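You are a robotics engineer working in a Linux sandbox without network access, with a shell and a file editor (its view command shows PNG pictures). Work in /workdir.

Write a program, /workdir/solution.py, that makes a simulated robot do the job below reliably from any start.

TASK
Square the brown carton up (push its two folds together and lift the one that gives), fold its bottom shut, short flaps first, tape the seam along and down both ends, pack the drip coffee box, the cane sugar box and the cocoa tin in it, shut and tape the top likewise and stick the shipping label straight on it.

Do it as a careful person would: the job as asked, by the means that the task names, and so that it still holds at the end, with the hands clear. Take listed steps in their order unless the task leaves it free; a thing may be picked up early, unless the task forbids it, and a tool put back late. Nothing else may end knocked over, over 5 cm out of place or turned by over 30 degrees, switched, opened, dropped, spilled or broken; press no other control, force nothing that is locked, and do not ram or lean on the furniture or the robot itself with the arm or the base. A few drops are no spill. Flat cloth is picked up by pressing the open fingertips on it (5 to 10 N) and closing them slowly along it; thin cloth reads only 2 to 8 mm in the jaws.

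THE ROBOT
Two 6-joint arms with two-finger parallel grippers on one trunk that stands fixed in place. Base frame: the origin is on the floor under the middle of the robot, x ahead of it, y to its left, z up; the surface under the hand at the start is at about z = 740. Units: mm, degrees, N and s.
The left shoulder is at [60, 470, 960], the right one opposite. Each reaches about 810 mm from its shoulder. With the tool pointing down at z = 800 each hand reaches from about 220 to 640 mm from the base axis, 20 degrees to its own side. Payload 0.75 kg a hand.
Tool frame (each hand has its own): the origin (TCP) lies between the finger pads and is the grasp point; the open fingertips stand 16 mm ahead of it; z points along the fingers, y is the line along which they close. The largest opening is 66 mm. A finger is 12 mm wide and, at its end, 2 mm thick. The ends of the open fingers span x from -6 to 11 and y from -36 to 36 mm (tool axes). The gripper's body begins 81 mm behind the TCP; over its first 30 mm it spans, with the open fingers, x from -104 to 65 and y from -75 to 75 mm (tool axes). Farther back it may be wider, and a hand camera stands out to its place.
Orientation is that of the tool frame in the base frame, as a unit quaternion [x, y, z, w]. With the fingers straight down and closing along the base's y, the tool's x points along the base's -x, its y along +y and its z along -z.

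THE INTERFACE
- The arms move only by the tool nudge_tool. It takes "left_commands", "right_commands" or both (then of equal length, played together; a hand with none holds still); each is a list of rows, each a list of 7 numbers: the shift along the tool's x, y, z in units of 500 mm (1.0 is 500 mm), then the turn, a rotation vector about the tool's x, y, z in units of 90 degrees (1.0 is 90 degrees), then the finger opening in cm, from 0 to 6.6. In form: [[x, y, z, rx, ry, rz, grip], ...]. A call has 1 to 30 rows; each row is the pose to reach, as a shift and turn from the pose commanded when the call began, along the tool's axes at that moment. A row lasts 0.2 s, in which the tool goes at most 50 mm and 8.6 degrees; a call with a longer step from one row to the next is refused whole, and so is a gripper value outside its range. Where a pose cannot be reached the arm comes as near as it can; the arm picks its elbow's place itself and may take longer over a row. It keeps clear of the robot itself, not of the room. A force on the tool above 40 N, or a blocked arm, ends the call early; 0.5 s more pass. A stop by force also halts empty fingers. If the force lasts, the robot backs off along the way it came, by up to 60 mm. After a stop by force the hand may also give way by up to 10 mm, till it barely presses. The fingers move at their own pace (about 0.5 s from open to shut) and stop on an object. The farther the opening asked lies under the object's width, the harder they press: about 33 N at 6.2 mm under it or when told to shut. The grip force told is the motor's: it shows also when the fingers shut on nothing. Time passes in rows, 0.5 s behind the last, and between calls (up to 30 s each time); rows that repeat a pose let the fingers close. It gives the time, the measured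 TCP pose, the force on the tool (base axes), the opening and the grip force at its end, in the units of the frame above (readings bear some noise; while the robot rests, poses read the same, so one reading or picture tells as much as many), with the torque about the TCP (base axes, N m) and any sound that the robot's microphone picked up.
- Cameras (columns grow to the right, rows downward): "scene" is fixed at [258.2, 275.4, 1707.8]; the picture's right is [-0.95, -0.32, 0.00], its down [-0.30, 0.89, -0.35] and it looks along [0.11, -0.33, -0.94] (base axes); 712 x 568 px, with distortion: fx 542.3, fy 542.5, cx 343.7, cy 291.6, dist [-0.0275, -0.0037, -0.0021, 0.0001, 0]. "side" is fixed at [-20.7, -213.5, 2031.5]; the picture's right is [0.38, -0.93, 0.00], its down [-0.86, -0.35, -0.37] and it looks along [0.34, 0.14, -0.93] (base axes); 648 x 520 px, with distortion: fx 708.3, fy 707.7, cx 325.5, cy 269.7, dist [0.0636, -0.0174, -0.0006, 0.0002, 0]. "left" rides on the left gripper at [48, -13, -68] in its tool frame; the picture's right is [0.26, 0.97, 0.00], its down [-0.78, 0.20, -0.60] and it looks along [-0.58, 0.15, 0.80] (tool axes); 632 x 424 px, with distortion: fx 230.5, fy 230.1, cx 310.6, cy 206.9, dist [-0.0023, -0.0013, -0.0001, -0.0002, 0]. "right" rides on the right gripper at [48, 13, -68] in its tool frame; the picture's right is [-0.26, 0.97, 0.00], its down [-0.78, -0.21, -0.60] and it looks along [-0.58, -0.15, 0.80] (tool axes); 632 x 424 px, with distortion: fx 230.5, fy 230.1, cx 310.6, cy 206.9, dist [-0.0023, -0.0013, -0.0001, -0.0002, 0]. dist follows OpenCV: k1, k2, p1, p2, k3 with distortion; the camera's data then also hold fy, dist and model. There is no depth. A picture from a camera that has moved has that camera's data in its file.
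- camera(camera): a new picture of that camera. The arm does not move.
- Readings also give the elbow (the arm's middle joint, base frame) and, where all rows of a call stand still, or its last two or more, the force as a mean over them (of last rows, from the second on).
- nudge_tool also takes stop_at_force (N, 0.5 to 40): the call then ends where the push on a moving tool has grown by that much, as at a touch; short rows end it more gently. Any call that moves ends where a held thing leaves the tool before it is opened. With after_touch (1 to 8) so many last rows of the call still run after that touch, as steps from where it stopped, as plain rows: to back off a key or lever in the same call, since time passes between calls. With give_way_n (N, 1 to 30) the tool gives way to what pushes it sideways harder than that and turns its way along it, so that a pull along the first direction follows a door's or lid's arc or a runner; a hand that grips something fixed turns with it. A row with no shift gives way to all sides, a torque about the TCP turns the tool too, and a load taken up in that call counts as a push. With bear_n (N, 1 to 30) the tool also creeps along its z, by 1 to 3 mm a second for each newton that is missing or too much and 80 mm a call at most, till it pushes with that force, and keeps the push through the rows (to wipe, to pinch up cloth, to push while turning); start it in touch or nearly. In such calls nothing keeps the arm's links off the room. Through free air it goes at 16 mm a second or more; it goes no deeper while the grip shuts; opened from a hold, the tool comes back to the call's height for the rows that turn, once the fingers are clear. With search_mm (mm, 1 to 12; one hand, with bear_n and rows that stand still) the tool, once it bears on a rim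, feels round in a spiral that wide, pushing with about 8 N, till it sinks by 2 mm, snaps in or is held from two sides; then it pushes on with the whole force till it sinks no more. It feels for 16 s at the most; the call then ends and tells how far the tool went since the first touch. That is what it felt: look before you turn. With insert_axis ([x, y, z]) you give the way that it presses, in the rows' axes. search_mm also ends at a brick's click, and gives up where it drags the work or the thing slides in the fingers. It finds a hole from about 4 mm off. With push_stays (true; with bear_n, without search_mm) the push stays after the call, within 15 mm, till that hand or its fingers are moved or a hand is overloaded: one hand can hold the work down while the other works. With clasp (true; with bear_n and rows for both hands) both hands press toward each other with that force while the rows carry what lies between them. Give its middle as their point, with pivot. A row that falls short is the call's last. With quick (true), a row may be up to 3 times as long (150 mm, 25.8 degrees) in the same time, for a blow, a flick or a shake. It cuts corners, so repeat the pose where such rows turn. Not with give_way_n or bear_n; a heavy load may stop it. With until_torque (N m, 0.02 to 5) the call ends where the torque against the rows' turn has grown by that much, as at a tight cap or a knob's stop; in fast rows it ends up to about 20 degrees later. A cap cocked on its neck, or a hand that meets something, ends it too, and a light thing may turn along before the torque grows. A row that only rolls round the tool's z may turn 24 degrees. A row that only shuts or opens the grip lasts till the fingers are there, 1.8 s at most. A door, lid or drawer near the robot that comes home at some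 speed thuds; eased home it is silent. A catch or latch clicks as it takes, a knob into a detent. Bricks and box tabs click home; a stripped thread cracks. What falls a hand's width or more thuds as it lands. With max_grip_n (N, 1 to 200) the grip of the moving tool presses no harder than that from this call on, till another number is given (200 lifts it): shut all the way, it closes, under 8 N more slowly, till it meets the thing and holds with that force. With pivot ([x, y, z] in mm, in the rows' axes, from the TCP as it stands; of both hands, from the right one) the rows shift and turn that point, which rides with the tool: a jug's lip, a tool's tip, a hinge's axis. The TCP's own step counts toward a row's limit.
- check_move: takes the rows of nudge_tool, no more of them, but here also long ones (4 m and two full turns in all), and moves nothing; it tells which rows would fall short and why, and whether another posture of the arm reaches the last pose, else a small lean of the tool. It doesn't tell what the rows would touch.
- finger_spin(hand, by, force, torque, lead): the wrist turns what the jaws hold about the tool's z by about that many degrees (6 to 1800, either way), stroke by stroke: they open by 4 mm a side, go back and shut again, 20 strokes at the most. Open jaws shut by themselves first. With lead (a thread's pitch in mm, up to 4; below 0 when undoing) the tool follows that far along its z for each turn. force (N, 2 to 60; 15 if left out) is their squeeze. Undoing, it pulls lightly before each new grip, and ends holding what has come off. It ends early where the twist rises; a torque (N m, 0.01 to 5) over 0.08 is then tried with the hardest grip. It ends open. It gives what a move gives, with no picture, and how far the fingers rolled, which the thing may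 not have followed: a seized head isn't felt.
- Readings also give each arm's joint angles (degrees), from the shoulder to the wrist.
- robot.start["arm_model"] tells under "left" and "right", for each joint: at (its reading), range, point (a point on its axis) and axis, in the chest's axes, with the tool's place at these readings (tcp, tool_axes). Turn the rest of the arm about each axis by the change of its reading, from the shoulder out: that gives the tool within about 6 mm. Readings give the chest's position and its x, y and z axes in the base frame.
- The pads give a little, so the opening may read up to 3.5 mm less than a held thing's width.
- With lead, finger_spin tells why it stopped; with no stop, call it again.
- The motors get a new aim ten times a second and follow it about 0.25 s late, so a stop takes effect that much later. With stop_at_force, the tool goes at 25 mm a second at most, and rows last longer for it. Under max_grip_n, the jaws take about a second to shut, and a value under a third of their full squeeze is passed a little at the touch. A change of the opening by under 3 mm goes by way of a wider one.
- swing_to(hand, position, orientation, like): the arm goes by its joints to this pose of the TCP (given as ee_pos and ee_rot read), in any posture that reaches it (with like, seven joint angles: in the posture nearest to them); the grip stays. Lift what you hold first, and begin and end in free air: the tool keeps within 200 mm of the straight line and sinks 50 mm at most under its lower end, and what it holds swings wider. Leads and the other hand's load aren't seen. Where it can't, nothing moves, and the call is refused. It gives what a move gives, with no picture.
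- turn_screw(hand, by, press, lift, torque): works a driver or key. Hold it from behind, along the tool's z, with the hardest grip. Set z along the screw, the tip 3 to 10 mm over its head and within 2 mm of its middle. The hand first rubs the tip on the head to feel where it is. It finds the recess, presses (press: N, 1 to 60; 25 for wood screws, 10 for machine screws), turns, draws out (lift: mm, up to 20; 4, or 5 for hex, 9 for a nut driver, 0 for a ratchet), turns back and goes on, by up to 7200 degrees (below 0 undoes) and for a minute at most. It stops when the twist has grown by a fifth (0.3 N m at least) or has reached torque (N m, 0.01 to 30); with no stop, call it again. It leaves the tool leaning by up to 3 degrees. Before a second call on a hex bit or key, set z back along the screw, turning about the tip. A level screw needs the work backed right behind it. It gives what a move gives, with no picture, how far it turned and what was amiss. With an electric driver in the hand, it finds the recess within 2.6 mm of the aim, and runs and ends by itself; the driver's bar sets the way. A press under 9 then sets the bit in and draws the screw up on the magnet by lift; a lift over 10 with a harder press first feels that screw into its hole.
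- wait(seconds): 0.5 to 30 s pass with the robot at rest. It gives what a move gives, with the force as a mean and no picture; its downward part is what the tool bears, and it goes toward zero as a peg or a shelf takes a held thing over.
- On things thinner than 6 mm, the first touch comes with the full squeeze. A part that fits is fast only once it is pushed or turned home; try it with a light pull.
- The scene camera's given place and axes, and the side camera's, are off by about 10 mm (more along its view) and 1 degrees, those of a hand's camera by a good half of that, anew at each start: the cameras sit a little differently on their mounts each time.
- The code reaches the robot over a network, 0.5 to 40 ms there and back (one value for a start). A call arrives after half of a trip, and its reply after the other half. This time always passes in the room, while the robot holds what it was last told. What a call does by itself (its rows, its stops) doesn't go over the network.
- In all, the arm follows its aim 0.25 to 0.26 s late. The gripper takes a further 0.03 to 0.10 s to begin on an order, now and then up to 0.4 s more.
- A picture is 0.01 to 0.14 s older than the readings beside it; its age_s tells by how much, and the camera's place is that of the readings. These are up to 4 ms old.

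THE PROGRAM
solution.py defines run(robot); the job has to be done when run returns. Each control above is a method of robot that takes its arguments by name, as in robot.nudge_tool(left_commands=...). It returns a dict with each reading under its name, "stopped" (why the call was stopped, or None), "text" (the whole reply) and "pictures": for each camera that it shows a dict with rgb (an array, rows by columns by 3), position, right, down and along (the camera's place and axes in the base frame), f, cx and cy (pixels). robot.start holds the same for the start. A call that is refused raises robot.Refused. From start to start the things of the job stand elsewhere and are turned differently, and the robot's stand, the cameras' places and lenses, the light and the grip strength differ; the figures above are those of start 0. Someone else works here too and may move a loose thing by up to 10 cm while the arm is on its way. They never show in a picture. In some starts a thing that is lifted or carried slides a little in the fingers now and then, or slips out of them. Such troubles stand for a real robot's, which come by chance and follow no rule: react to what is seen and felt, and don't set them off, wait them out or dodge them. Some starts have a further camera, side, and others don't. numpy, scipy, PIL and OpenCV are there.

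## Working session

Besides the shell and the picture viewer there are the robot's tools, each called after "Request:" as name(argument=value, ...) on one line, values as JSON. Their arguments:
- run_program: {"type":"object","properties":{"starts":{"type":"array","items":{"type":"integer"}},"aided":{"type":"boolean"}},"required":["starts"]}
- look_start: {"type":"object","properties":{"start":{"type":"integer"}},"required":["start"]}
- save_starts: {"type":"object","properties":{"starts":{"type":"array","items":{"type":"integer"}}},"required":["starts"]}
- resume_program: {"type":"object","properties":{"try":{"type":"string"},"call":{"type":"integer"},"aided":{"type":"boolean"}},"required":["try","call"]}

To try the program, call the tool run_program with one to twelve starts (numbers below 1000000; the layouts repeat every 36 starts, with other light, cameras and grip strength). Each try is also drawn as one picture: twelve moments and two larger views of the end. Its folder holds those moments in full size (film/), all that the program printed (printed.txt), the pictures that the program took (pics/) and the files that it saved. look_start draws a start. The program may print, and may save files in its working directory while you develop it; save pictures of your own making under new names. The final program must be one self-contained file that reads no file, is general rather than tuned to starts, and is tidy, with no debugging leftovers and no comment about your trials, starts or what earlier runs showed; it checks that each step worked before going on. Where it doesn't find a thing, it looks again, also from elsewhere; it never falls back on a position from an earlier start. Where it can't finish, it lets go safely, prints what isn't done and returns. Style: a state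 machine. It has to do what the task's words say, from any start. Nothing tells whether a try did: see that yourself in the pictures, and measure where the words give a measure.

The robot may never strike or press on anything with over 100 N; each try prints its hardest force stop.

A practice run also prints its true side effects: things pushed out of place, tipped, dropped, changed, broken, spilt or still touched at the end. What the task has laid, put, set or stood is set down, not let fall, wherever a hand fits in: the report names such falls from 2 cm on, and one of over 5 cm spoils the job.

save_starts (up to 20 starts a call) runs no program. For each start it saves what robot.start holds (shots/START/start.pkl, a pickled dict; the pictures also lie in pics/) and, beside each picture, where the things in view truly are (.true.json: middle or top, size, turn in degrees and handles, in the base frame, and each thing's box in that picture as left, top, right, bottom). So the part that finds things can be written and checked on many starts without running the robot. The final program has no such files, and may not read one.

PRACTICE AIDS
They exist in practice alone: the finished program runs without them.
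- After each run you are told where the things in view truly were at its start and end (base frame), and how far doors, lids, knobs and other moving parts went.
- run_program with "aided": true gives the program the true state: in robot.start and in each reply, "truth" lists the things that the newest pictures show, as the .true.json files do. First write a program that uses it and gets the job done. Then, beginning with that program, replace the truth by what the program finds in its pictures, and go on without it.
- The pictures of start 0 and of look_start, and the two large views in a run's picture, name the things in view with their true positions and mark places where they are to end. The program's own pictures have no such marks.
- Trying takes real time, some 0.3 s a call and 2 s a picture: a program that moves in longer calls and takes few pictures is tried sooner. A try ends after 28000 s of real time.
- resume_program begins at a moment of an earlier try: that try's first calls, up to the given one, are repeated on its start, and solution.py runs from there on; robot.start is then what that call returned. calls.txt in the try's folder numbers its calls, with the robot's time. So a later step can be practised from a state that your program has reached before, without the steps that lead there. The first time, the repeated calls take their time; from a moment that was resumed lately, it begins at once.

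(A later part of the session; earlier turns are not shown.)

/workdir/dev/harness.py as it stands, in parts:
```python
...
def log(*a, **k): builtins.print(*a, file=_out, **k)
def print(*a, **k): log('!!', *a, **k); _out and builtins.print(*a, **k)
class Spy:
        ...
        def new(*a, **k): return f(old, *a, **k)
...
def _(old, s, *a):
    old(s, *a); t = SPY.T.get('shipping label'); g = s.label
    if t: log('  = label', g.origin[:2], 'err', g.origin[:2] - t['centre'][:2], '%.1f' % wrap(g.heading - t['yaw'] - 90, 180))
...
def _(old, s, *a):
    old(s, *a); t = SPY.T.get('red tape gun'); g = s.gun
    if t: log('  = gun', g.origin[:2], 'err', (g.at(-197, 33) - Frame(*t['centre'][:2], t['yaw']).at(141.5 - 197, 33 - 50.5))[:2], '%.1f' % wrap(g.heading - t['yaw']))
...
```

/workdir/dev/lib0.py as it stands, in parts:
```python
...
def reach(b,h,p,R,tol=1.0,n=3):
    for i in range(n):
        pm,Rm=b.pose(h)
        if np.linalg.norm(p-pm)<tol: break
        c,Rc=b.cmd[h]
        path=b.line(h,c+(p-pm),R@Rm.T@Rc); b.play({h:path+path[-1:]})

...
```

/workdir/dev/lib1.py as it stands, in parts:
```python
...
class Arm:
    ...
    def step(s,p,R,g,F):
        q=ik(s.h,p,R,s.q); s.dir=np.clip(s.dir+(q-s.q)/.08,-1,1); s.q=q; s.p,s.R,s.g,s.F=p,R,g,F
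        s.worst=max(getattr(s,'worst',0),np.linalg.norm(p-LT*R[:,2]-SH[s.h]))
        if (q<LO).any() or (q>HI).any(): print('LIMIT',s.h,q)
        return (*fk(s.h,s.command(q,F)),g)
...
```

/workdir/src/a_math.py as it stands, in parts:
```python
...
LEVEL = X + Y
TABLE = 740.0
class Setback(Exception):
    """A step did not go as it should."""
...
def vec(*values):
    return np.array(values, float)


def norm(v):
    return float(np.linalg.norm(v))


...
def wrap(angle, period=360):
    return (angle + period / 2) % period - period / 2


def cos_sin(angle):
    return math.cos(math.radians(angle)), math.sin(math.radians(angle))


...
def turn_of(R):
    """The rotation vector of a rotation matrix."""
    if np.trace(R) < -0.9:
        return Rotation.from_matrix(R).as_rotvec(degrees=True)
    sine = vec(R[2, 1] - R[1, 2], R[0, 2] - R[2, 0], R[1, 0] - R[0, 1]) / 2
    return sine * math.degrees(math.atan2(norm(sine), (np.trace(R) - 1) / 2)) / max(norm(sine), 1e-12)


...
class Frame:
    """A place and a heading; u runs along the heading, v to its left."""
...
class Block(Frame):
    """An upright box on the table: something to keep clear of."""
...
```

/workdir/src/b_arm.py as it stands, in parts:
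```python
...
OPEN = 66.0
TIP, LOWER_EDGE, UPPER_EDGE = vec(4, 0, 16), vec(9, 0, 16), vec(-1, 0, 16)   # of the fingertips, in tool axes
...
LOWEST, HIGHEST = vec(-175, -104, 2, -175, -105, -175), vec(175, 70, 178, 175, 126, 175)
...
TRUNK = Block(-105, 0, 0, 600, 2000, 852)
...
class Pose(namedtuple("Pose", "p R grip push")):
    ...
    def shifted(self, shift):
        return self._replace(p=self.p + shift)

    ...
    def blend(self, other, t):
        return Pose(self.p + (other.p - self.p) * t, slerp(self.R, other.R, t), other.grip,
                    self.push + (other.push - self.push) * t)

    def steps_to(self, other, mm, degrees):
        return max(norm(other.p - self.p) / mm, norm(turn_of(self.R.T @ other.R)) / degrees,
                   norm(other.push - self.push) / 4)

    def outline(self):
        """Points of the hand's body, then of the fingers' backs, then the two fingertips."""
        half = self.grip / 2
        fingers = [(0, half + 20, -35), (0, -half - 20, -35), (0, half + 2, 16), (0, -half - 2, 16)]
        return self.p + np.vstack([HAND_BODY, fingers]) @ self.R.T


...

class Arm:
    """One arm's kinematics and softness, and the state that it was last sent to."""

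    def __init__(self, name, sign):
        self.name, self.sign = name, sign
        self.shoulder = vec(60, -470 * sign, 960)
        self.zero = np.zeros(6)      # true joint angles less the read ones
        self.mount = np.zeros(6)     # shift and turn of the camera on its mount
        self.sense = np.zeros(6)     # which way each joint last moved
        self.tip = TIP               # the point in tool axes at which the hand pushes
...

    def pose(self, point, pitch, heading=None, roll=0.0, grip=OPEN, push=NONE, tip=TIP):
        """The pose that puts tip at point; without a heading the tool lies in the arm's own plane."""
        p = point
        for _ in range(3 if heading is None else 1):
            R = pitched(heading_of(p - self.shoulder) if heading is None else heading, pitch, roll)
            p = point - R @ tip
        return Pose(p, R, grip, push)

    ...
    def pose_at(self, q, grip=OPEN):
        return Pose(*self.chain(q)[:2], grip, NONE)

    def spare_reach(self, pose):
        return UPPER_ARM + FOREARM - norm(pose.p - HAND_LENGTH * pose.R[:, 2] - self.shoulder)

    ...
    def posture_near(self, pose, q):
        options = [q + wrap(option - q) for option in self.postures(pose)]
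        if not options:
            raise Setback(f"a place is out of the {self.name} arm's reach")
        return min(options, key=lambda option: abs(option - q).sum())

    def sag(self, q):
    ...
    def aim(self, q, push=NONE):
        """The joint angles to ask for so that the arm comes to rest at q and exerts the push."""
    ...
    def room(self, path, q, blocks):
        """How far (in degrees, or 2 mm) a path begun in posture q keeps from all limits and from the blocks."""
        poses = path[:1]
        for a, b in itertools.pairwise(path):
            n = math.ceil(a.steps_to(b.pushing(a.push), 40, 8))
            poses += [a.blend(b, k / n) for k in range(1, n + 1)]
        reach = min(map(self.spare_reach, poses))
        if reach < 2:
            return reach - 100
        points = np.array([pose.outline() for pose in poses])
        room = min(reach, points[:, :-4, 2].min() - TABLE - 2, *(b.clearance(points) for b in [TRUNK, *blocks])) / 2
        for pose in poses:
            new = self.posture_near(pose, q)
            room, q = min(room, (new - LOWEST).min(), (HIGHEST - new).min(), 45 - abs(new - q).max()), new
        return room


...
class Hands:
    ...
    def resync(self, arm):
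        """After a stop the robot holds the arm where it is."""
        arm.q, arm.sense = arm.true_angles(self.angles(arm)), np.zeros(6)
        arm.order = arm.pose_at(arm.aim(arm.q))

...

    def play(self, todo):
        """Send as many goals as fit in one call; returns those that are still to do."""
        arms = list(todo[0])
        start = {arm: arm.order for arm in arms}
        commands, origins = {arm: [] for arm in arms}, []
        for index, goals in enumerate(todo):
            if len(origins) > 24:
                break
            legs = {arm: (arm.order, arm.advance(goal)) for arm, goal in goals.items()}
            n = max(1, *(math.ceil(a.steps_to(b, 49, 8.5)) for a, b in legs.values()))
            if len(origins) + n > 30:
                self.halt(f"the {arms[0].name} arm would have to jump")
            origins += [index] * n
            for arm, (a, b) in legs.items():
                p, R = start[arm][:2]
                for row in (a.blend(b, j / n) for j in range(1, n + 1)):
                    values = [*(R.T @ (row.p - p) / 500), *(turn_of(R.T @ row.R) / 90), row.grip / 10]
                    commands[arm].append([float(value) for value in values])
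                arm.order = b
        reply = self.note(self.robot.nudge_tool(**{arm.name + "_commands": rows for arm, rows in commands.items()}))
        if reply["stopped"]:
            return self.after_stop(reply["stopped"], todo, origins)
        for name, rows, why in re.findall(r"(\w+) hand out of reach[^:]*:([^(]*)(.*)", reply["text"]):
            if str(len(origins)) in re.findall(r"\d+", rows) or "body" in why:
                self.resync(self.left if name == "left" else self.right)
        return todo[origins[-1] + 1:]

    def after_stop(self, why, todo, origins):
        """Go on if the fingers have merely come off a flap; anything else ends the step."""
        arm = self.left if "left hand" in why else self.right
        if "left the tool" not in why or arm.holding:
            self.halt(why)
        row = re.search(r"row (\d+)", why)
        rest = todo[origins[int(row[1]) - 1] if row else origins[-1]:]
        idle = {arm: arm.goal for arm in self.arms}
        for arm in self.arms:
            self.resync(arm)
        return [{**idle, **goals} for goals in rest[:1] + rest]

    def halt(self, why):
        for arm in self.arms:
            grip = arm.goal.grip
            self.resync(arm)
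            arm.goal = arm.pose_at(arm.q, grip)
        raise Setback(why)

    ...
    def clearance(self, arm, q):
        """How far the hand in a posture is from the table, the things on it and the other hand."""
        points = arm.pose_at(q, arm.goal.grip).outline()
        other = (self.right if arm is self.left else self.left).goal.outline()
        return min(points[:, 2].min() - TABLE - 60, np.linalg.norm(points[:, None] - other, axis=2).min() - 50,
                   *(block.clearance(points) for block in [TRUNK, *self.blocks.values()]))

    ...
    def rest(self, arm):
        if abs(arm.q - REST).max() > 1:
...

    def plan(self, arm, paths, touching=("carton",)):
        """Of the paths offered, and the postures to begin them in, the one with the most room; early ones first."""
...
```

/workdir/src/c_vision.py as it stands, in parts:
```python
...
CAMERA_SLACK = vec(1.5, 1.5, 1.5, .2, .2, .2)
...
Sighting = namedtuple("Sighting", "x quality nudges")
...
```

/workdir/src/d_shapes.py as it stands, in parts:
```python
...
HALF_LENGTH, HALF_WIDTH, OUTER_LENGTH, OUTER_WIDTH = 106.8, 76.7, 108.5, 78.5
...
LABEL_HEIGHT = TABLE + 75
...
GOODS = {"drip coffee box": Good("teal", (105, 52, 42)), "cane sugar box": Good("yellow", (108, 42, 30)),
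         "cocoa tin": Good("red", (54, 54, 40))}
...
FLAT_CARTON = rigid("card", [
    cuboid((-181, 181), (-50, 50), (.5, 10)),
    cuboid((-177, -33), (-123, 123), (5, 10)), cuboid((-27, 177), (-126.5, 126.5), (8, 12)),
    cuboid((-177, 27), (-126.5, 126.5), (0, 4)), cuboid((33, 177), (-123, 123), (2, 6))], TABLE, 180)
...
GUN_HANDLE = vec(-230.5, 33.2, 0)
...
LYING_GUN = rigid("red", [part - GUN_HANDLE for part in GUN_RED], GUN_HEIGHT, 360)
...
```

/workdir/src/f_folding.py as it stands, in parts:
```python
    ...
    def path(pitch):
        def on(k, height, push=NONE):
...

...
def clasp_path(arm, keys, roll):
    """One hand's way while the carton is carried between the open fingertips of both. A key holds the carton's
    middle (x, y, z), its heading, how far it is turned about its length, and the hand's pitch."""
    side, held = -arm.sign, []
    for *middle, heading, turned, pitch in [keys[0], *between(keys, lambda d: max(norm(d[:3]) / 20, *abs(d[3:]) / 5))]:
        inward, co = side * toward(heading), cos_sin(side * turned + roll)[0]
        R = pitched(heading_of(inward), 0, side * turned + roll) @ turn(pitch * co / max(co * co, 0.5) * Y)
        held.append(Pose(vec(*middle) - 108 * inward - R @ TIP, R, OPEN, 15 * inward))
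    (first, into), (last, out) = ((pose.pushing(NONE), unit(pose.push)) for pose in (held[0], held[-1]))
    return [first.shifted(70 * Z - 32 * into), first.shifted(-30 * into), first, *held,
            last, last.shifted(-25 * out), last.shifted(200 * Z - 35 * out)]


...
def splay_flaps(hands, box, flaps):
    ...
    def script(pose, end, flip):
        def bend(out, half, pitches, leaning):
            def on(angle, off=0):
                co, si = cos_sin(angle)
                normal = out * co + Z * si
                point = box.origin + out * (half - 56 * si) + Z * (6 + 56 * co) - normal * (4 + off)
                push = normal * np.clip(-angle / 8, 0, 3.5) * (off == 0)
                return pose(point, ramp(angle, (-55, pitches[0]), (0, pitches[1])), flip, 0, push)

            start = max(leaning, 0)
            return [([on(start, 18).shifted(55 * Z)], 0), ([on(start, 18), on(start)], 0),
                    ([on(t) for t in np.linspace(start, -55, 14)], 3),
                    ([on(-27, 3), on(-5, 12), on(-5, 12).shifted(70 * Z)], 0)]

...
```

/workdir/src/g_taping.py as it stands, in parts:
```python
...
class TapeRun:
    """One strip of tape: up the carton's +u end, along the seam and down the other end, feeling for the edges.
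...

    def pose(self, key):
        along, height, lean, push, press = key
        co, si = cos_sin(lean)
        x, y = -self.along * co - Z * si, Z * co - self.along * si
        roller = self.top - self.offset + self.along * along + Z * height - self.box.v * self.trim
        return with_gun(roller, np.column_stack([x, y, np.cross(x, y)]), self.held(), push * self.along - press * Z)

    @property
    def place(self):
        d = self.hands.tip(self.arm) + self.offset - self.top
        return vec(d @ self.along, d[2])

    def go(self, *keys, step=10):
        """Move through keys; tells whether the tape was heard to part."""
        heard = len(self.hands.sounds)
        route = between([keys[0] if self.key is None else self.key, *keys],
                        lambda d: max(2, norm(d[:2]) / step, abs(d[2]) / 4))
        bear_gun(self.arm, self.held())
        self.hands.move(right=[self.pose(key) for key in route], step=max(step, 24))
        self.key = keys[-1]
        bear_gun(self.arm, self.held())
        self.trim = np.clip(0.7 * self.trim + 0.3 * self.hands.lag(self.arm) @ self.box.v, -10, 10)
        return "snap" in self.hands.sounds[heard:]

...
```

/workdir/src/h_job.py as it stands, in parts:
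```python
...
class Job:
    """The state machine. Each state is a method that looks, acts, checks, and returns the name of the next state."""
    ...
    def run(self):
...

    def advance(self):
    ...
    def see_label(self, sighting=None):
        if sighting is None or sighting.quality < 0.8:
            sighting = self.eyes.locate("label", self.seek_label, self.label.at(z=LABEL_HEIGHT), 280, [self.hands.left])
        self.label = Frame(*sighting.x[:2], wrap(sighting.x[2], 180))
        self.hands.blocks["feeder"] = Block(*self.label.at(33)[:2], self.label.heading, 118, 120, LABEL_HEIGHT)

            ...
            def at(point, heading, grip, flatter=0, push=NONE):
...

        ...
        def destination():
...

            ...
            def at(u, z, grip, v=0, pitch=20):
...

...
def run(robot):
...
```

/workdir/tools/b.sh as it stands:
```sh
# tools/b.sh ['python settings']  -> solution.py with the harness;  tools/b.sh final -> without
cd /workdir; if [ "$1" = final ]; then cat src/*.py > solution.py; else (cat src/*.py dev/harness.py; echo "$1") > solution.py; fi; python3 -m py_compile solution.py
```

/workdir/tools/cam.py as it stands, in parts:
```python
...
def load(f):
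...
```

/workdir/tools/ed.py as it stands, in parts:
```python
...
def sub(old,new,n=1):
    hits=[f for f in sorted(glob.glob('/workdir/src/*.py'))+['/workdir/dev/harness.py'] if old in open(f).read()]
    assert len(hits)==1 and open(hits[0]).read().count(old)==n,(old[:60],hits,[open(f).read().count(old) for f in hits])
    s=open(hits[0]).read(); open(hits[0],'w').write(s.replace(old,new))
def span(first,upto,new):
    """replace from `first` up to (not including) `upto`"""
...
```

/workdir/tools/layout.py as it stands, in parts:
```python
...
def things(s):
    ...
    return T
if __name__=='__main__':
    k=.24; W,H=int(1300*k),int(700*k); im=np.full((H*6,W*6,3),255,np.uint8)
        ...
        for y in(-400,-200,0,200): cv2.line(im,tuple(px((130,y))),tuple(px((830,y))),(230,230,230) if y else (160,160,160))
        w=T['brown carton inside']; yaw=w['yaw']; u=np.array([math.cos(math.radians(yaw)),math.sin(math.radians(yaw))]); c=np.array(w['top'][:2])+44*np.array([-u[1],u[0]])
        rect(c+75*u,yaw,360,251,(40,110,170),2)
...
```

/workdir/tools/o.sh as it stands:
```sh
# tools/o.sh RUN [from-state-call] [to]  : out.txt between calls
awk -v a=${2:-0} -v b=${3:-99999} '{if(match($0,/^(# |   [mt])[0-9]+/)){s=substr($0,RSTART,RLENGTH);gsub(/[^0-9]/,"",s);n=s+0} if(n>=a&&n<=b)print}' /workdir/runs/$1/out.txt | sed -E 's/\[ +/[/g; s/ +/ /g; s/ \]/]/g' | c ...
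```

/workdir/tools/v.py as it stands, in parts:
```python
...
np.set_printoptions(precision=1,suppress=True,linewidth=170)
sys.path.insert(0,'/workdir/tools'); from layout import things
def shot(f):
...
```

View /workdir/view/m.png

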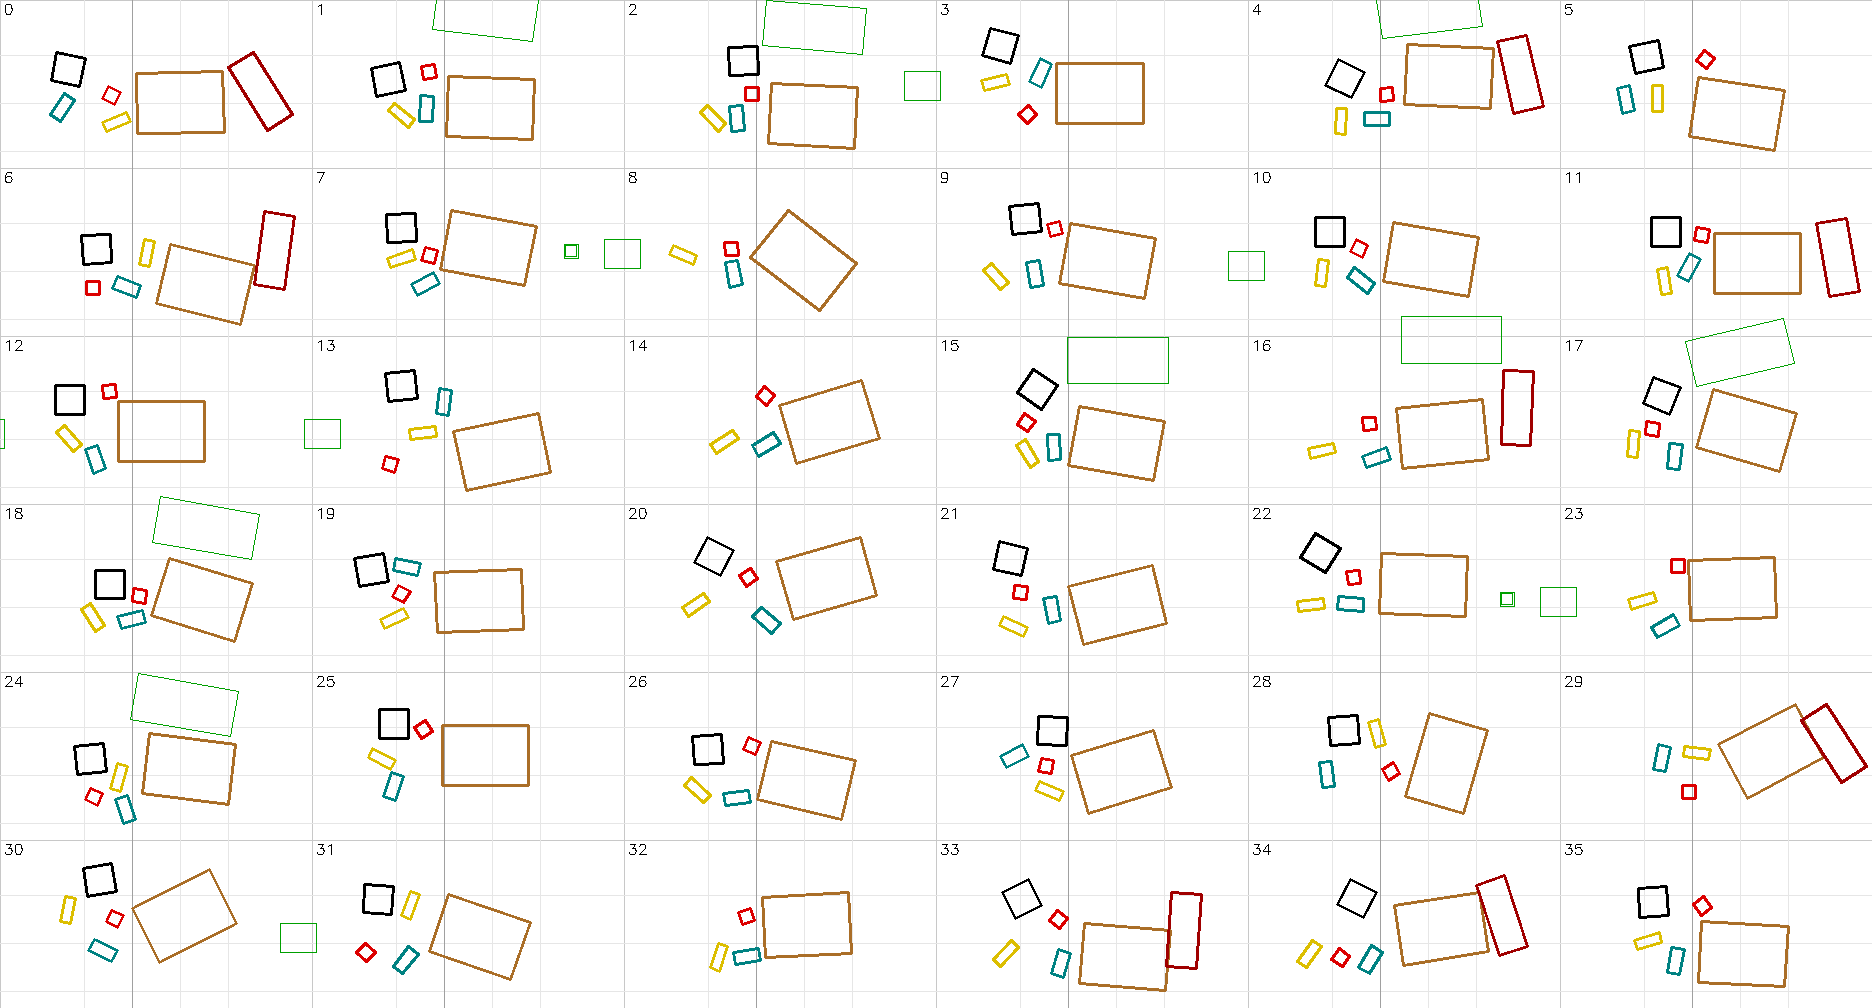

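```bash
cd /workdir; ls runs | tail -8; for s in 5 1 120 3; do echo "== $s"; grep -E '^#|enter|!!|SHORT|STOP|REFUSED' runs/054_start$s/out.txt | awk '/ shut /{p=1} p' | sed -E 's/ +/ /g' | cut -c1-170 | head -32; done
```

```text
053_start120
053_start5
054_start1
054_start120
054_start2
054_start22
054_start3
054_start5
== 5
# 150 shut t=223 real=296
 enter 158 left room -7 option [1] [ 61 -9 126 0 0 180]
 enter 160 right room 13 option [0] [ 13 26 78 61 91 -106]
 SHORT 178 left rm can: row 20 (row 20: joint 6 at its end (1 is at the shoulder); short by 8.0 mm and 2.0 degrees)
# 182 hold t=296 real=384
 enter 192 left room 14 option [0] [63 18 87 0 31 0]
# 199 tape t=319 real=413
 enter 199 right room 12 option [0] [ -2 19 98 0 63 163]
 enter 203 right room 12 option [0] [ -2 19 98 0 63 163]
# 266 check_tape t=422 real=620
# 275 turn_over t=434 real=638
 enter 275 left room 3 option [0] [ 78 11 124 49 -25 -165]
 enter 278 right room -8 option [0] [ 18 47 60 60 95 -164]
 SHORT 285 right arm can: row 4 (row 4: joint 6 at its end (1 is at the shoulder); short by 9.0 mm and 3.0 degrees)
 STOP 286 in row 12 (right hand): the arm was blocked (hand on something outside); the commanded pose 
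!! turn_over: stopped in row 12 (right hand): the arm was blocked (hand on something outside); the commanded pose is now the measured one
!! Not done: packing the drip coffee box, packing the cane sugar box, packing the cocoa tin, shutting the top, taping the top, the label
# 293 end t=468 real=692
== 1
# 159 shut t=235 real=285
 enter 167 left room -6 option [1] [ 60 -9 126 0 1 180]
 enter 169 right room 13 option [0] [ 14 25 79 61 89 -105]
 STOP 171 (left hand): the arm was blocked; the commanded pose is now the measured one
!! shut: stopped (left hand): the arm was blocked; the commanded pose is now the measured one
!! Not done: shutting the bottom, taping the bottom, packing the drip coffee box, packing the cane sugar box, packing the cocoa tin, shutting the top, taping the top, the
# 174 end t=258 real=309
== 120
# 139 shut t=201 real=272
 enter 147 left room 14 option [0] [ 60 -9 125 0 2 0]
 enter 149 right room 13 option [0] [ 14 25 78 61 90 -105]
# 171 hold t=276 real=363
 enter 180 left room 14 option [0] [60 14 92 0 29 0]
# 186 tape t=293 real=385
 enter 186 right room 6 option [0] [ -2 6 117 0 57 169]
 enter 190 right room 6 option [0] [ -2 6 116 0 57 169]
# 256 check_tape t=399 real=579
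# 265 turn_over t=410 real=598
 enter 265 left room 3 option [0] [ 47 2 136 -64 -35 -86]
 enter 268 right room 6 option [0] [ 18 37 79 -119 -85 -139]
# 280 splay t=446 real=660
 enter 288 left room 14 option [0] [51 27 73 0 52 0]
 enter 289 right room 14 option [0] [ 47 21 83 28 66 -73]
 REFUSED 291 it found no way there; nothing moved
 REFUSED 293 it found no way there; nothing moved
 REFUSED 295 it found no way there; nothing moved
!! splay: it found no way there; nothing moved
!! Not done: packing the drip coffee box, packing the cane sugar box, packing the cocoa tin, shutting the top, taping the top, the label
# 297 end t=465 real=691
== 3
# 138 shut t=200 real=267
 enter 146 left room -7 option [1] [ 61 -9 126 0 0 180]
 enter 148 right room 13 option [0] [ 14 27 76 61 92 -105]
# 170 hold t=273 real=355
 enter 180 left room 14 option [0] [59 16 90 0 30 0]
# 186 tape t=292 real=379
 enter 186 right room 13 option [0] [ -8 23 91 0 66 146]
 enter 190 right room 14 option [0] [ -8 23 91 0 66 146]
# 257 check_tape t=399 real=575
# 266 turn_over t=410 real=594
 enter 266 left room 10 option [0] [ 43 9 126 -77 -40 -78]
 enter 269 right room 4 option [0] [ 14 34 82 62 84 -140]
# 281 splay t=446 real=661
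 enter 288 left room 14 option [0] [51 27 73 0 52 0]
 enter 289 right room 14 option [0] [ 47 21 83 28 67 -75]
 REFUSED 291 it found no way there; nothing moved
 REFUSED 293 it found no way there; nothing moved
 REFUSED 295 it found no way there; nothing moved
!! splay: it found no way there; nothing moved
!! Not done: packing the drip coffee box, packing the cane sugar box, packing the cocoa tin, shutting the top, taping the top, the label
# 297 end t=463 real=688
```

```bash
cd /workdir; python3 - <<'E'
import pickle,glob
d=pickle.load(open('shots/0/start.pkl','rb'))
print([j['range'] for j in d['arm_model']['left']['joints']] if 'joints' in d['arm_model']['left'] else d['arm_model']['left'])
L=pickle.load(open('runs/054_start5/log.pkl','rb'))[0]
for n,name,r in L:
    if n in (178,285): print(n,r['text'][:420])
E
grep -h "= gun" runs/05[234]*/out.txt | sed -E 's/ +/ /g' | sort -u | cut -c1-60 | head -30; W=150 tools/o.sh 054_start5 275 290 | head -20
```

```text
{'at': [41.53, 12.59, 0.0, 89.85, 0.04, 78.88, 41.42], 'range': [[-175.0, 175.0], [-104.0, 70.0], [0.0, 0.0], [2.0, 178.0], [-175.0, 175.0], [-105.0, 126.0], [-175.0, 175.0]], 'point': [[60.0, 470.0, -48.0], [60.0, 470.0, 0.0], [60.0, 470.0, 0.0], [152.5, 388.1, 279.8], [298.7, 258.6, 236.7], [371.8, 193.9, 215.2], [369.9, 195.4, 110.5]], 'axis': [[0.0, 0.0, -1.0], [0.663, 0.7486, 0.0], [0.0, 0.0, 0.0], [0.663, 0.7486, 0.0], [-0.7311, 0.6474, 0.2154], [0.6629, 0.7487, -0.0006], [0.0177, -0.0148, 0.9997]], 'slides': [False, False, False, False, False, False, False], 'tcp': [368.3, 196.9, 15.5], 'tool_axes': [[-0.9999, 0.0008, 0.0169], [0.0011, 0.9999, 0.0148], [-0.0169, 0.0148, -0.9997]]}
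178 time: 281.0
left_ee_pos: [364.9, 68.0, 1037.7]
left_ee_rot: [0.806, -0.403, 0.385, 0.201]
left_contact_force: [-2.7, 2.7, -1.5]
left_ft_torque: [-0.01, -0.04, -0.04]
left_finger_gap: 0.2
left_gripper_force: 22.6
left_joint angles: [52.2, 0.9, 0.0, 108.0, 4.6, 19.6, 175.5]
left_elbow: [102.0, 420.3, 1258.0]
left hand out of reach, approached as far as the arm can: row 20 (row 20: joint 6 at its end (1 is at the should
285 time: 454.1
left_ee_pos: [273.2, 24.6, 889.2]
left_ee_rot: [0.808, -0.126, 0.307, 0.487]
left_contact_force: [-10.6, 5.6, -7.6]
left_ft_torque: [0.31, 0.14, 0.17]
left_finger_gap: 65.5
left_gripper_force: 0.1
left_joint angles: [63.1, 20.7, 0.0, 130.6, -5.1, -41.7, -128.5]
left_elbow: [133.2, 324.3, 1222.3]
right_ee_pos: [450.4, -152.7, 907.7]
right_ee_rot: [0.812, -0.104, -0.306, -0.486]
right_contact_force: [17.7, 
 = gun [ 522.5 -576.8] err [-11.9 -5. ] -0.5
 = gun [ 602.2 -496.8] err [-2.2 2.2] -4.5
 = gun [ 602.6 -497.1] err [-1.8 2. ] -4.6
 = gun [ 602.6 -497.6] err [-1.8 2.1] -4.7
 = gun [ 602.8 -483.4] err [-2.3 2.2] -0.7
 = gun [ 602.9 -564.7] err [2.4 4.2] 0.2
 = gun [ 604.7 -483.1] err [-0.4 2.2] -0.6
 = gun [ 605.3 -482.7] err [0.2 3.4] -0.8
 = gun [ 605.9 -499.7] err [1.6 0.1] -4.8
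 = gun [ 675.1 -465.9] err [-1.5 4.1] -2.2
 = gun [ 675.2 -466.2] err [-1.4 4.3] -2.3
 = gun [ 676.2 -470. ] err [-0.5 2.9] -3.0
 = gun [ 676.7 -539.7] err [2.8 8.2] 0.3
 = gun [ 677.1 -552.6] err [3.1 5.2] -2.5
 = gun [ 677.2 -552.8] err [3.3 5.2] -2.6
 = gun [ 677.2 -553.2] err [3.2 5.1] -2.7
 = gun [ 677.5 -474.5] err [0.7 0.5] -3.6
 = gun [ 678.6 -461.3] err [2.6 2.4] -0.3
 = gun [ 679.7 -461.3] err [3.6 2.9] -0.5
 = gun [ 680.4 -460.1] err [4.4 3. ] -0.2
 = gun [ 680.4 -461.7] err [4.3 2.3] -0.4
 = gun [ 681.8 -544.7] err [7.9 4.3] -0.0
 = gun [ 693.4 -472.9] err [9.6 5. ] 0.4
 = gun [ 695.2 -473. ] err [11.2 5.3] 0.3
# 275 turn_over t=434 real=638
 enter 275 left room 3 option [0] [78 11 124 49 -25 -165]
 enter 278 right room -8 option [0] [18 47 60 60 95 -164]
 m282 l [234 -13 866] e[0 1 0] F[0 -1 1] g66 r [479 -141 869] e[0 0 2] F[2 1 1] g66 btf=-4 ftf=7
 m283 l [256 -29 866] e[-5 -1 0] F[-4 6 4] g66 r [458 -129 872] e[5 -2 6] F[10 0 -3] g66 btf=-4 ftf=7
 m284 l [256 -30 866] e[-5 -2 -1] F[-16 13 2] g66 D52 r [457 -129 872] e[5 -2 6] F[19 -9 -1] g66 D62 btf=-4 ftf=7
 SHORT 285 right arm can: row 4 (row 4: joint 6 at its end (1 is at the shoulder); short by 9.0 mm and 3.0 degrees)
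 m285 l [280 16 887] e[-41 -40 -34] F[-11 6 -8] g66 D67 r [446 -136 898] e[34 4 -23] F[18 -9 0] g66 D77 btf=-3 ftf=6
 STOP 286 in row 12 (right hand): the arm was blocked (hand on something outside); the commanded pose 
 m286 l [299 26 919] e[0 1 0] F[-1 0 1] g66 r [451 -145 887] e[-1 0 0] F[6 2 0] g65 btf=-3 ftf=6
!! turn_over: stopped in row 12 (right hand): the arm was blocked (hand on something outside); the commanded pose is now the measured one
 m287 l [299 26 920] e[-1 0 1] F[0 0 2] g66 r [450 -145 887] e[-1 0 -1] F[3 1 -2] g65 btf=-3 ftf=6
 m288 l [281 51 919] e[1 3 -6] F[2 -3 -3] g66 r [466 -169 900] e[-1 -1 0] F[-8 -1 0] g66 ftf=6
 m289 l [280 50 1011] e[0 2 -4] F[0 0 -3] g66 r [467 -169 992] e[0 -2 2] F[0 1 -2] g66 ftf=6
!! Not done: packing the drip coffee box, packing the cane sugar box, packing the cocoa tin, shutting the top, taping the top, the label
```

```bash
cd /workdir; python3 - <<'E'
exec(open('/workdir/tools/ed.py').read())
span('''    def play(self, todo):''','''    def halt(self, why):''','''    def play(self, todo):
        """Send as many goals as fit in one call; returns those that are still to do."""
        start = {arm: arm.state for arm in todo[0]}
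        rows = []
        for index, goals in enumerate(todo):
            if len(rows) > 24:
                break
            legs = {arm: (arm.order, arm.advance(goal)) for arm, goal in goals.items()}
            n = max(1, *(math.ceil(a.steps_to(b, 49, 8.5)) for a, b in legs.values()))
            for j in range(1, n + 1):
                for arm, (a, b) in legs.items():
                    arm.order = a.blend(b, j / n)
                rows.append((index, {arm: arm.state for arm in legs}))
        for arm, state in start.items():
            arm.state = state
        if len(rows) > 30:
            raise Setback("an arm would have to jump")
        reply = self.note(self.robot.nudge_tool(**{
            arm.name + "_commands": [arm.order.row_to(states[arm].order) for _, states in rows] for arm in start}))
        short = {name: [int(row) for row in re.findall(r"\\d+", numbers)]
                 for name, numbers in re.findall(r"(\\w+) hand out of reach[^:]*:([^(]*)", reply["text"])}
        stop_row = re.search(r"row (\\d+)", reply["stopped"] or "")
        last = len(rows)
        if stop_row:
            last = int(stop_row[1])
        elif short and len(start) == 2:
            last = min(min(numbers, default=last) for numbers in short.values())
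        index, states = rows[last - 1]
        for arm, state in states.items():
            arm.state = state
            if last in short.get(arm.name, ()) and not arm.goal.push.any():
                self.resync(arm)
        return self.after_stop(reply["stopped"], todo[index:]) if reply["stopped"] else todo[index + 1:]

    def after_stop(self, why, rest):
        """Go on if the fingers have merely come off a flap; anything else ends the step."""
        arm = self.left if "left hand" in why else self.right
        if "left the tool" not in why or arm.holding:
            self.halt(why)
        idle = {arm: arm.goal for arm in self.arms}
        for arm in self.arms:
            self.resync(arm)
        return [{**idle, **goals} for goals in rest[:1] + rest]

''')
sub('''    def outline(self):''','''    def row_to(self, other):
        """The row of nudge_tool that leads to another pose."""
        row = [*(self.R.T @ (other.p - self.p) / 500), *(turn_of(self.R.T @ other.R) / 90), other.grip / 10]
        return [float(value) for value in row]

    def outline(self):''')
sub('''class Arm:
''','''ArmState = namedtuple("ArmState", "q sense goal order")


class Arm:
''')
sub('''    def pose(self, point, pitch, heading=None''','''    @property
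    def state(self):
        return ArmState(self.q, self.sense, self.goal, self.order)

    @state.setter
    def state(self, state):
        self.q, self.sense, self.goal, self.order = state

    def pose(self, point, pitch, heading=None''')
sub('''        return min(options, key=lambda option: abs(option - q).sum())
''','''        new = min(options, key=lambda option: abs(option - q).sum())
        twist = new[3] - q[3]
        if abs(new[4] * cos_sin(twist)[1]) < 0.3 and abs(new[4]) < 4:   # a straight wrist need not twist
            new[3:] = q[3], new[4] * cos_sin(twist)[0], q[5] + wrap(new[5] + twist - q[5])
        return new
''')
sub('''            room, q = min(room, (new - LOWEST).min(), (HIGHEST - new).min(), 45 - abs(new - q).max()), new
''','''            to_limit = min((new - self.zero - LOWEST).min(), (HIGHEST - new + self.zero).min()) - 3
            room, q = min(room, to_limit - 10 * (to_limit < -2), 45 - abs(new - q).max()), new
''')
sub('''            return [([on(start, 18).shifted(55 * Z)], 0), ([on(start, 18), on(start)], 0),''','''            above = on(start, 18).shifted(55 * Z)
            return [([above.shifted(20 * Z + 80 * end * box.u * (out @ box.u < .5 * end)), above], 0),
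                    ([on(start, 18), on(start)], 0),''')
sub('''(out @ box.u < .5 * end)''','''(half == HALF_WIDTH)''')
sub('''108 * inward - R @ TIP, R, OPEN, 15 * inward''','''111 * inward - R @ TIP, R, OPEN, 13 * inward''')
sub('''Block(*self.label.at(33)[:2], self.label.heading, 118, 120, LABEL_HEIGHT)''','''Block(*self.label.at(21)[:2], self.label.heading, 142, 120, LABEL_HEIGHT)''')
E
cat > tools/dry.py <<'E'
"""Kinematic dry run of the whole job on the saved layouts: python3 tools/dry.py [-v] layouts..."""
import sys, glob, pickle, random
for f in sorted(glob.glob('/workdir/src/*.py')): exec(compile(open(f).read(), f, 'exec'))
sys.path.insert(0, '/workdir/tools'); from layout import things
np.set_printoptions(precision=0, suppress=True, linewidth=170)
V = '-v' in sys.argv
class Refused(Exception): pass
def dry(s):
    T = things(s % 36); rnd = random.Random(s); W = {}; out = []; worst = {}
    w = T['brown carton inside']; f = Frame(*w['top'][:2], w['yaw']); W['flat'] = vec(*f.at(75, 44)[:2], w['yaw'])
    for n, g in GOODS.items(): t = T[n]; W[g.colour] = vec(*t['centre'][:2], t['yaw'])
    t = T['shipping label']; W['white'] = vec(*t['centre'][:2], wrap(t['yaw'] + 90, 180))
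    t = T.get('red tape gun')
    W['gun'] = vec(*Frame(*t['centre'][:2], t['yaw']).at(141.5 - 230.5, 33.2 - 50.5)[:2], t['yaw']) if t else vec(*Frame(rnd.uniform(600, 680), rnd.uniform(-570, -460), h := rnd.uniform(-10, 35)).at(*GUN_HANDLE[:2])[:2], h)
    class R: start = pickle.load(open(f'/workdir/shots/{s % 36}/start.pkl', 'rb'))
    R.Refused = Refused; job = Job(R); H = job.hands; G = globals(); H.calls = H.rows = 0
    def note(key, v):
        k = (job.state + ('' if job.on_flaps else '2'), key); worst[k] = min(worst.get(k, 1e9), v)
    def check(arm):
        q = arm.aim(arm.q, arm.goal.push); m = np.minimum(q - LOWEST, HIGHEST - q); note(arm.name[0] + 'J%d' % (m.argmin() + 1), m.min() - 3)
        note(arm.name[0] + 'reach', arm.spare_reach(arm.pose_at(q)) - 3); pts = arm.goal.outline(); note(arm.name[0] + 'table', pts[:-4, 2].min() - TABLE - 4)
        note(arm.name[0] + 'trunk', TRUNK.clearance(pts) - 5); note('hands', np.linalg.norm(H.left.goal.outline()[:, None] - H.right.goal.outline(), axis=2).min() - 25)
        note(arm.name[0] + 'D', 60 - norm(arm.pose_at(q).p - arm.goal.p)); note(arm.name[0] + 'sing', abs(q[4]) - 3)
        for n, b in H.blocks.items():
            if n not in ('carton', *H.touch): note(arm.name[0] + '-' + n.split()[-2 if ' box' in n else -1], b.clearance(pts) - 5)
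    def play(todo):
        H.calls += math.ceil(len(todo) / 25); H.rows += len(todo)
        for goals in todo:
            for a, g in goals.items(): q = a.q; a.order = a.advance(g); note(a.name[0] + 'jump', 20 - abs(a.q - q).max())
            for a in goals: check(a)
        return []
    def swing(arm, q):
        H.calls += 1; q0 = arm.q; H.touch = ()
        for t in np.linspace(0, 1, 12):
            arm.q = q0 + (q - q0) * t; arm.goal = arm.pose_at(arm.q, arm.goal.grip); pts = arm.goal.outline()
            for n, b in {**H.blocks, 'trunk': TRUNK}.items(): note(arm.name[0] + 'swing-' + n.split()[-1], b.clearance(pts) - 3)
            note('swing-hands', np.linalg.norm(H.left.goal.outline()[:, None] - H.right.goal.outline(), axis=2).min() - 90)
    H.touch = (); H.play, H.swing, H.wait = play, swing, lambda t: None
    H.where = lambda a: a.goal
    H.tip = lambda a: (p := a.goal.p + a.goal.R @ a.tip) * LEVEL + max(p[2], TABLE) * Z
    H.gap = lambda a: a.goal.grip or (21 if a is H.right else getattr(H, 'width', 0))
    old_enter = H.enter
    def enter(arm, paths, touching=('carton',)):
        p = H.plan(arm, paths, touching); note(arm.name[0] + 'room', p.room)
        if V: out.append(f'   {job.state} {arm.name} room {p.room:.0f} opt {[k for k, x in enumerate(paths) if x is p.path]} {p.q}')
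        r = old_enter(arm, paths, touching); H.touch = touching; return r
    H.enter = enter
    job.eyes.snap = lambda arm: type('P', (), dict(slack=CAMERA_SLACK, n=0)); job.eyes.calibrate = lambda flat: flat
    job.eyes.bare[:] = job.eyes.cells[:, 0] > 250
    def find(shape, expected, pictures, *a):
        key = 'flat' if shape is FLAT_CARTON else 'gun' if shape is LYING_GUN else shape.colour
        return Sighting(W.get(key, expected).astype(float).copy(), 1, None)
    G['find'] = find; G['fit'] = lambda shape, guess, *a: Sighting(guess, 1, None)
    def hook(name, before):
        old = getattr(job, name); setattr(job, name, lambda *a, **k: before(old, *a, **k))
    def carry(old, name, destination, *a, **k):
        H.width = 2 * job.goods[name].half[1]; d = []
        r = old(name, lambda *a: d.append(destination(*a)) or d[-1], *a, **k); W[GOODS[name].colour] = vec(*d[-1].origin[:2], d[-1].heading)
        if V: out.append(f'   carried {name} to {W[GOODS[name].colour]}')
        H.carried = getattr(H, 'carried', 0) + 1
        if H.carried > 12: raise RuntimeError('endless carrying')
        return r
    hook('carry', carry)
    def slide_(hands, start, end, top): SLIDE(hands, start, end, top); W['flat'] = vec(*end.origin[:2], end.heading)
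    G['slide'] = slide_
    def edge(s, axis, sense, keys, expected): s.go(*[k for k in keys if k[1 - axis] < expected + 32])
    TapeRun.roll_to_edge = edge; OLDGO = GO
    TapeRun.go = lambda s, *k, **kw: (GO(s, *k, **kw), k[-1][2] == 52)[1]
    G['print'] = lambda *a: out.append('   !! ' + ' '.join(map(str, a)))
    for name, stub in STUBS.items():
        if hasattr(job, name): setattr(job, name, stub)
    job.run(); del G['print']
    bad = [f'{st}:{k}={v:.0f}' for (st, k), v in worst.items() if v < -0.5 and not any(x in f'{st}:{k}' for x in IGNORE)]
    return f'{s} flat {job.flat_place} bot {job.bottom_place} pack {job.pack_place} carried {getattr(H, "carried", 0) - 3} calls {H.calls} rows {H.rows}\n   ' + ' '.join(bad) + ''.join('\n' + o for o in out)
SLIDE, GO = slide, TapeRun.go; STUBS = {}; IGNORE = []
exec(open('/workdir/dev/dry_settings.py').read())
if __name__ == '__main__':
    from multiprocessing import Pool
    ss = [int(a) for a in sys.argv[1:] if a[0] != '-'] or range(36)
    with Pool(maxtasksperchild=1) as p:
        for r in p.imap(dry, ss): print(r)
E
echo "SETBACKS=1" > dev/dry_settings.py; nproc; export OMP_NUM_THREADS=1; time python3 tools/dry.py -v 12 2>&1 | cut -c1-900
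```

```text
2
multiprocessing.pool.RemoteTraceback: 
"""
Traceback (most recent call last):
  File "/workdir/tools/dry.py", line 72, in dry
    job.run(); del G['print']
    ~~~~~~~^^
  File "/workdir/src/h_job.py", line 28, in run
    self.clear_hands()
    ~~~~~~~~~~~~~~~~^^
  File "/workdir/src/h_job.py", line 51, in clear_hands
    step()
    ~~~~^^
  File "/workdir/src/h_job.py", line 49, in <lambda>
    for step in (self.back_out, self.put_gun_back, *(lambda arm=arm: hands.rest(arm) for arm in hands.arms)):
                                                                     ~~~~~~~~~~^^^^^
  File "/workdir/src/b_arm.py", line 354, in rest
    self.travel(arm, REST)
    ~~~~~~~~~~~^^^^^^^^^^^
  File "/workdir/src/b_arm.py", line 350, in travel
    self.swing(arm, w)
    ~~~~~~~~~~^^^^^^^^
  File "/workdir/tools/dry.py", line 36, in swing
    for n, b in {**H.blocks, 'trunk': TRUNK}.items(): note(arm.name[0] + 'swing-' + n.split()[-1], b.clearance(pts) - 3)
                                                      ~~~~^^^^^^^^^^^^^^^^^^^^^^^^^^^^^^^^^^^^^^^^^^^^^^^^^^^^^^^^^^^^^^
  File "/workdir/tools/dry.py", line 18, in note
    k = (job.state + ('' if job.on_flaps else '2'), key); worst[k] = min(worst.get(k, 1e9), v)
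         ~~~~~~~~~~^~~~~~~~~~~~~~~~~~~~~~~~~~~~~~~
TypeError: unsupported operand type(s) for +: 'NoneType' and 'str'
"""

The above exception was the direct cause of the following exception:

Traceback (most recent call last):
  File "/workdir/tools/dry.py", line 81, in <module>
    for r in p.imap(dry, ss): print(r)
             ~~~~~~^^^^^^^^^
TypeError: unsupported operand type(s) for +: 'NoneType' and 'str'
real	0m24.910s
user	0m23.503s
sys	0m0.310s
```

```bash
cd /workdir; sed -i "s/k = (job.state + (/k = (str(job.state) + (/" tools/dry.py; export OMP_NUM_THREADS=1; python3 - <<'E' 2>&1 | cut -c1-1200
import sys,cProfile,pstats; sys.argv=['x','-v']; sys.path.insert(0,'tools'); import dry
pr=cProfile.Profile(); pr.enable(); r=dry.dry(12); pr.disable(); print(r); pstats.Stats(pr).sort_stats('cumtime').print_stats(28)
E
```

```text
12 flat [ 385. -115.  -85.] bot [378. -55. -56.] pack [375. -15. -56.] carried 2 calls 353 rows 1755
   shut:lsing=-3 hold:swing-hands=-32 tape:r-gun=-59 splay2:hands=-3 pack2:swing-hands=-23 shut2:lsing=-2 hold2:swing-hands=-16 hold2:lsing=-2 tape2:rtrunk=-13 tape2:lsing=-1 tape2:r-gun=-59
   clear_table left room 14 opt [0] [ 59.  14. 105. -19.  60.  89.]
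   carried drip coffee box to [320. 410. -90.]
   clear_table left room 11 opt [10] [35. 37. 77.  0. 18.  0.]
   carried cocoa tin to [420. 410. -90.]
   lay_out right room 14 opt [0] [43. 32. 83. -0. 55.  0.]
   square left room 14 opt [0] [ 47.  27.  97.  21.  41. -52.]
   square right room 13 opt [0] [   8.   17.  118.   42.   52. -116.]
   stand_up left room 5 opt [0] [ 43.  16. 133. -29. -41. -34.]
   stand_up right room 12 opt [0] [ 13.  33.  99.  66.  86. -85.]
   shut left room 14 opt [0] [ 60.  -9. 125.   0.   2.  -0.]
   shut right room 13 opt [0] [  14.   27.   75.   61.   91. -104.]
   hold left room 14 opt [0] [59. 15. 91. -0. 29.  0.]
   tape right room 13 opt [0] [ -9.  13. 107.   0.  60. 151.]
   tape right room 14 opt [0] [ -9.  13. 107.   0.  60. 151.]
   turn_over left room 4 opt [0] [ 44.   8. 128. -75. -39. -79.]
   turn_over right room 4 opt [0] [  15.   34.   83.   61.   85. -140.]
   splay left room 14 opt [0] [51. 10. 94.  1. 47. -1.]
   splay right room 14 opt [0] [ 37.  17.  84.  28.  73. -82.]
   pack left room 13 opt [0] [  6.  -9. 133.  21.  55. -96.]
   carried drip coffee box to [352.  20. -56.]
   pack left room 11 opt [0] [ 35.  15. 106. -20.  57.  87.]
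   carried cane sugar box to [352.  20. -56.]
   pack left room 11 opt [0] [  9.  -7. 137.  -0.  18.   0.]
   carried cocoa tin to [406. -61. -56.]
   shut left room 5 opt [0] [ 57.  -3. 148.  -0. -34.  -0.]
   shut right room 13 opt [1] [15. 40. 79. 68. 85. 61.]
   hold left room 14 opt [0] [ 57.  14. 107.  -0.  14.  -0.]
   tape right room 13 opt [0] [ -9.  13. 107.   0.  60. 151.]
   tape right room 14 opt [0] [ -9.  13. 107.   0.  60. 151.]
   stick_label right room 14 opt [0] [ 52.   7. 114.  -0.  24.   0.]
   stick_label left room 13 opt [0] [  49.   18.  135.   61.  -54. -115.]
         7231583 function calls (7189949 primitive calls) in 26.709 seconds

   Ordered by: cumulative time
   List reduced from 459 to 28 due to restriction <28>

   ncalls  tottime  percall  cumtime  percall filename:lineno(function)
        1    0.001    0.001   26.746   26.746 /workdir/tools/dry.py:8(dry)
        1    0.000    0.000   26.723   26.723 /workdir/src/h_job.py:25(run)
       20    0.000    0.000   26.684    1.334 /workdir/src/h_job.py:32(advance)
72065/33581    0.054    0.000   12.127    0.000 {built-in method builtins.max}
      251    0.034    0.000    8.492    0.034 /workdir/src/b_arm.py:242(move)
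       64    0.029    0.000    8.433    0.132 /workdir/src/b_arm.py:356(plan)
      344    0.451    0.001    8.374    0.024 /workdir/src/b_arm.py:171(room)
      251    0.054    0.000    8.034    0.032 /workdir/tools/dry.py:26(play)
        2    0.001    0.000    7.655    3.827 /workdir/src/f_folding.py:97(clasp_and_carry)
        1    0.000    0.000    6.727    6.727 /workdir/src/h_job.py:378(turn_over)
        3    0.000    0.000    6.488    2.163 /workdir/src/h_job.py:166(clear_table)
        8    0.004    0.001    5.651    0.706 /workdir/src/f_folding.py:101(<genexpr>)
      924    0.088    0.000    5.432    0.006 /workdir/src/h_job.py:174(merit)
     2280    0.275    0.000    4.771    0.002 /workdir/tools/dry.py:19(check)
       26    0.002    0.000    4.718    0.181 /workdir/tools/dry.py:43(enter)
    50662    1.828    0.000    4.718    0.000 /workdir/src/a_math.py:107(beside)
     9808    0.079    0.000    4.668    0.000 /workdir/src/a_math.py:119(gap)
        3    0.002    0.001    4.356    1.452 /workdir/src/f_folding.py:114(both_ends)
     4562    0.217    0.000    3.808    0.001 /workdir/src/b_arm.py:154(aim)
    18476    0.286    0.000    3.544    0.000 /workdir/src/b_arm.py:134(posture_near)
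    18749    1.532    0.000    3.479    0.000 /workdir/src/b_arm.py:94(chain)
        2    0.000    0.000    3.450    1.725 /workdir/src/h_job.py:290(shut)
        2    0.000    0.000    3.311    1.656 /workdir/src/f_folding.py:157(fold_flaps)
     2280    0.062    0.000    3.151    0.001 /workdir/src/b_arm.py:164(advance)
121451/118491    0.153    0.000    3.099    0.000 {built-in method builtins.min}
        2    0.000    0.000    3.097    1.548 /workdir/src/h_job.py:352(tape)
       26    0.001    0.000    3.047    0.117 /workdir/src/b_arm.py:369(enter)
   191439    0.494    0.000    2.935    0.000 /workdir/src/a_math.py:55(turn)
```

```bash
cd /workdir; export OMP_NUM_THREADS=1; sed -i 's/^SETBACKS=1/SETBACKS=1; IGNORE=["tape:r-gun","tape2:r-gun"]/' dev/dry_settings.py; (nice python3 tools/dry.py > view/dry.txt 2>&1 &) ; tools/b.sh "SETBACKS=1; RESUME=('054_start120',280)"
```

```text
(no output)
```

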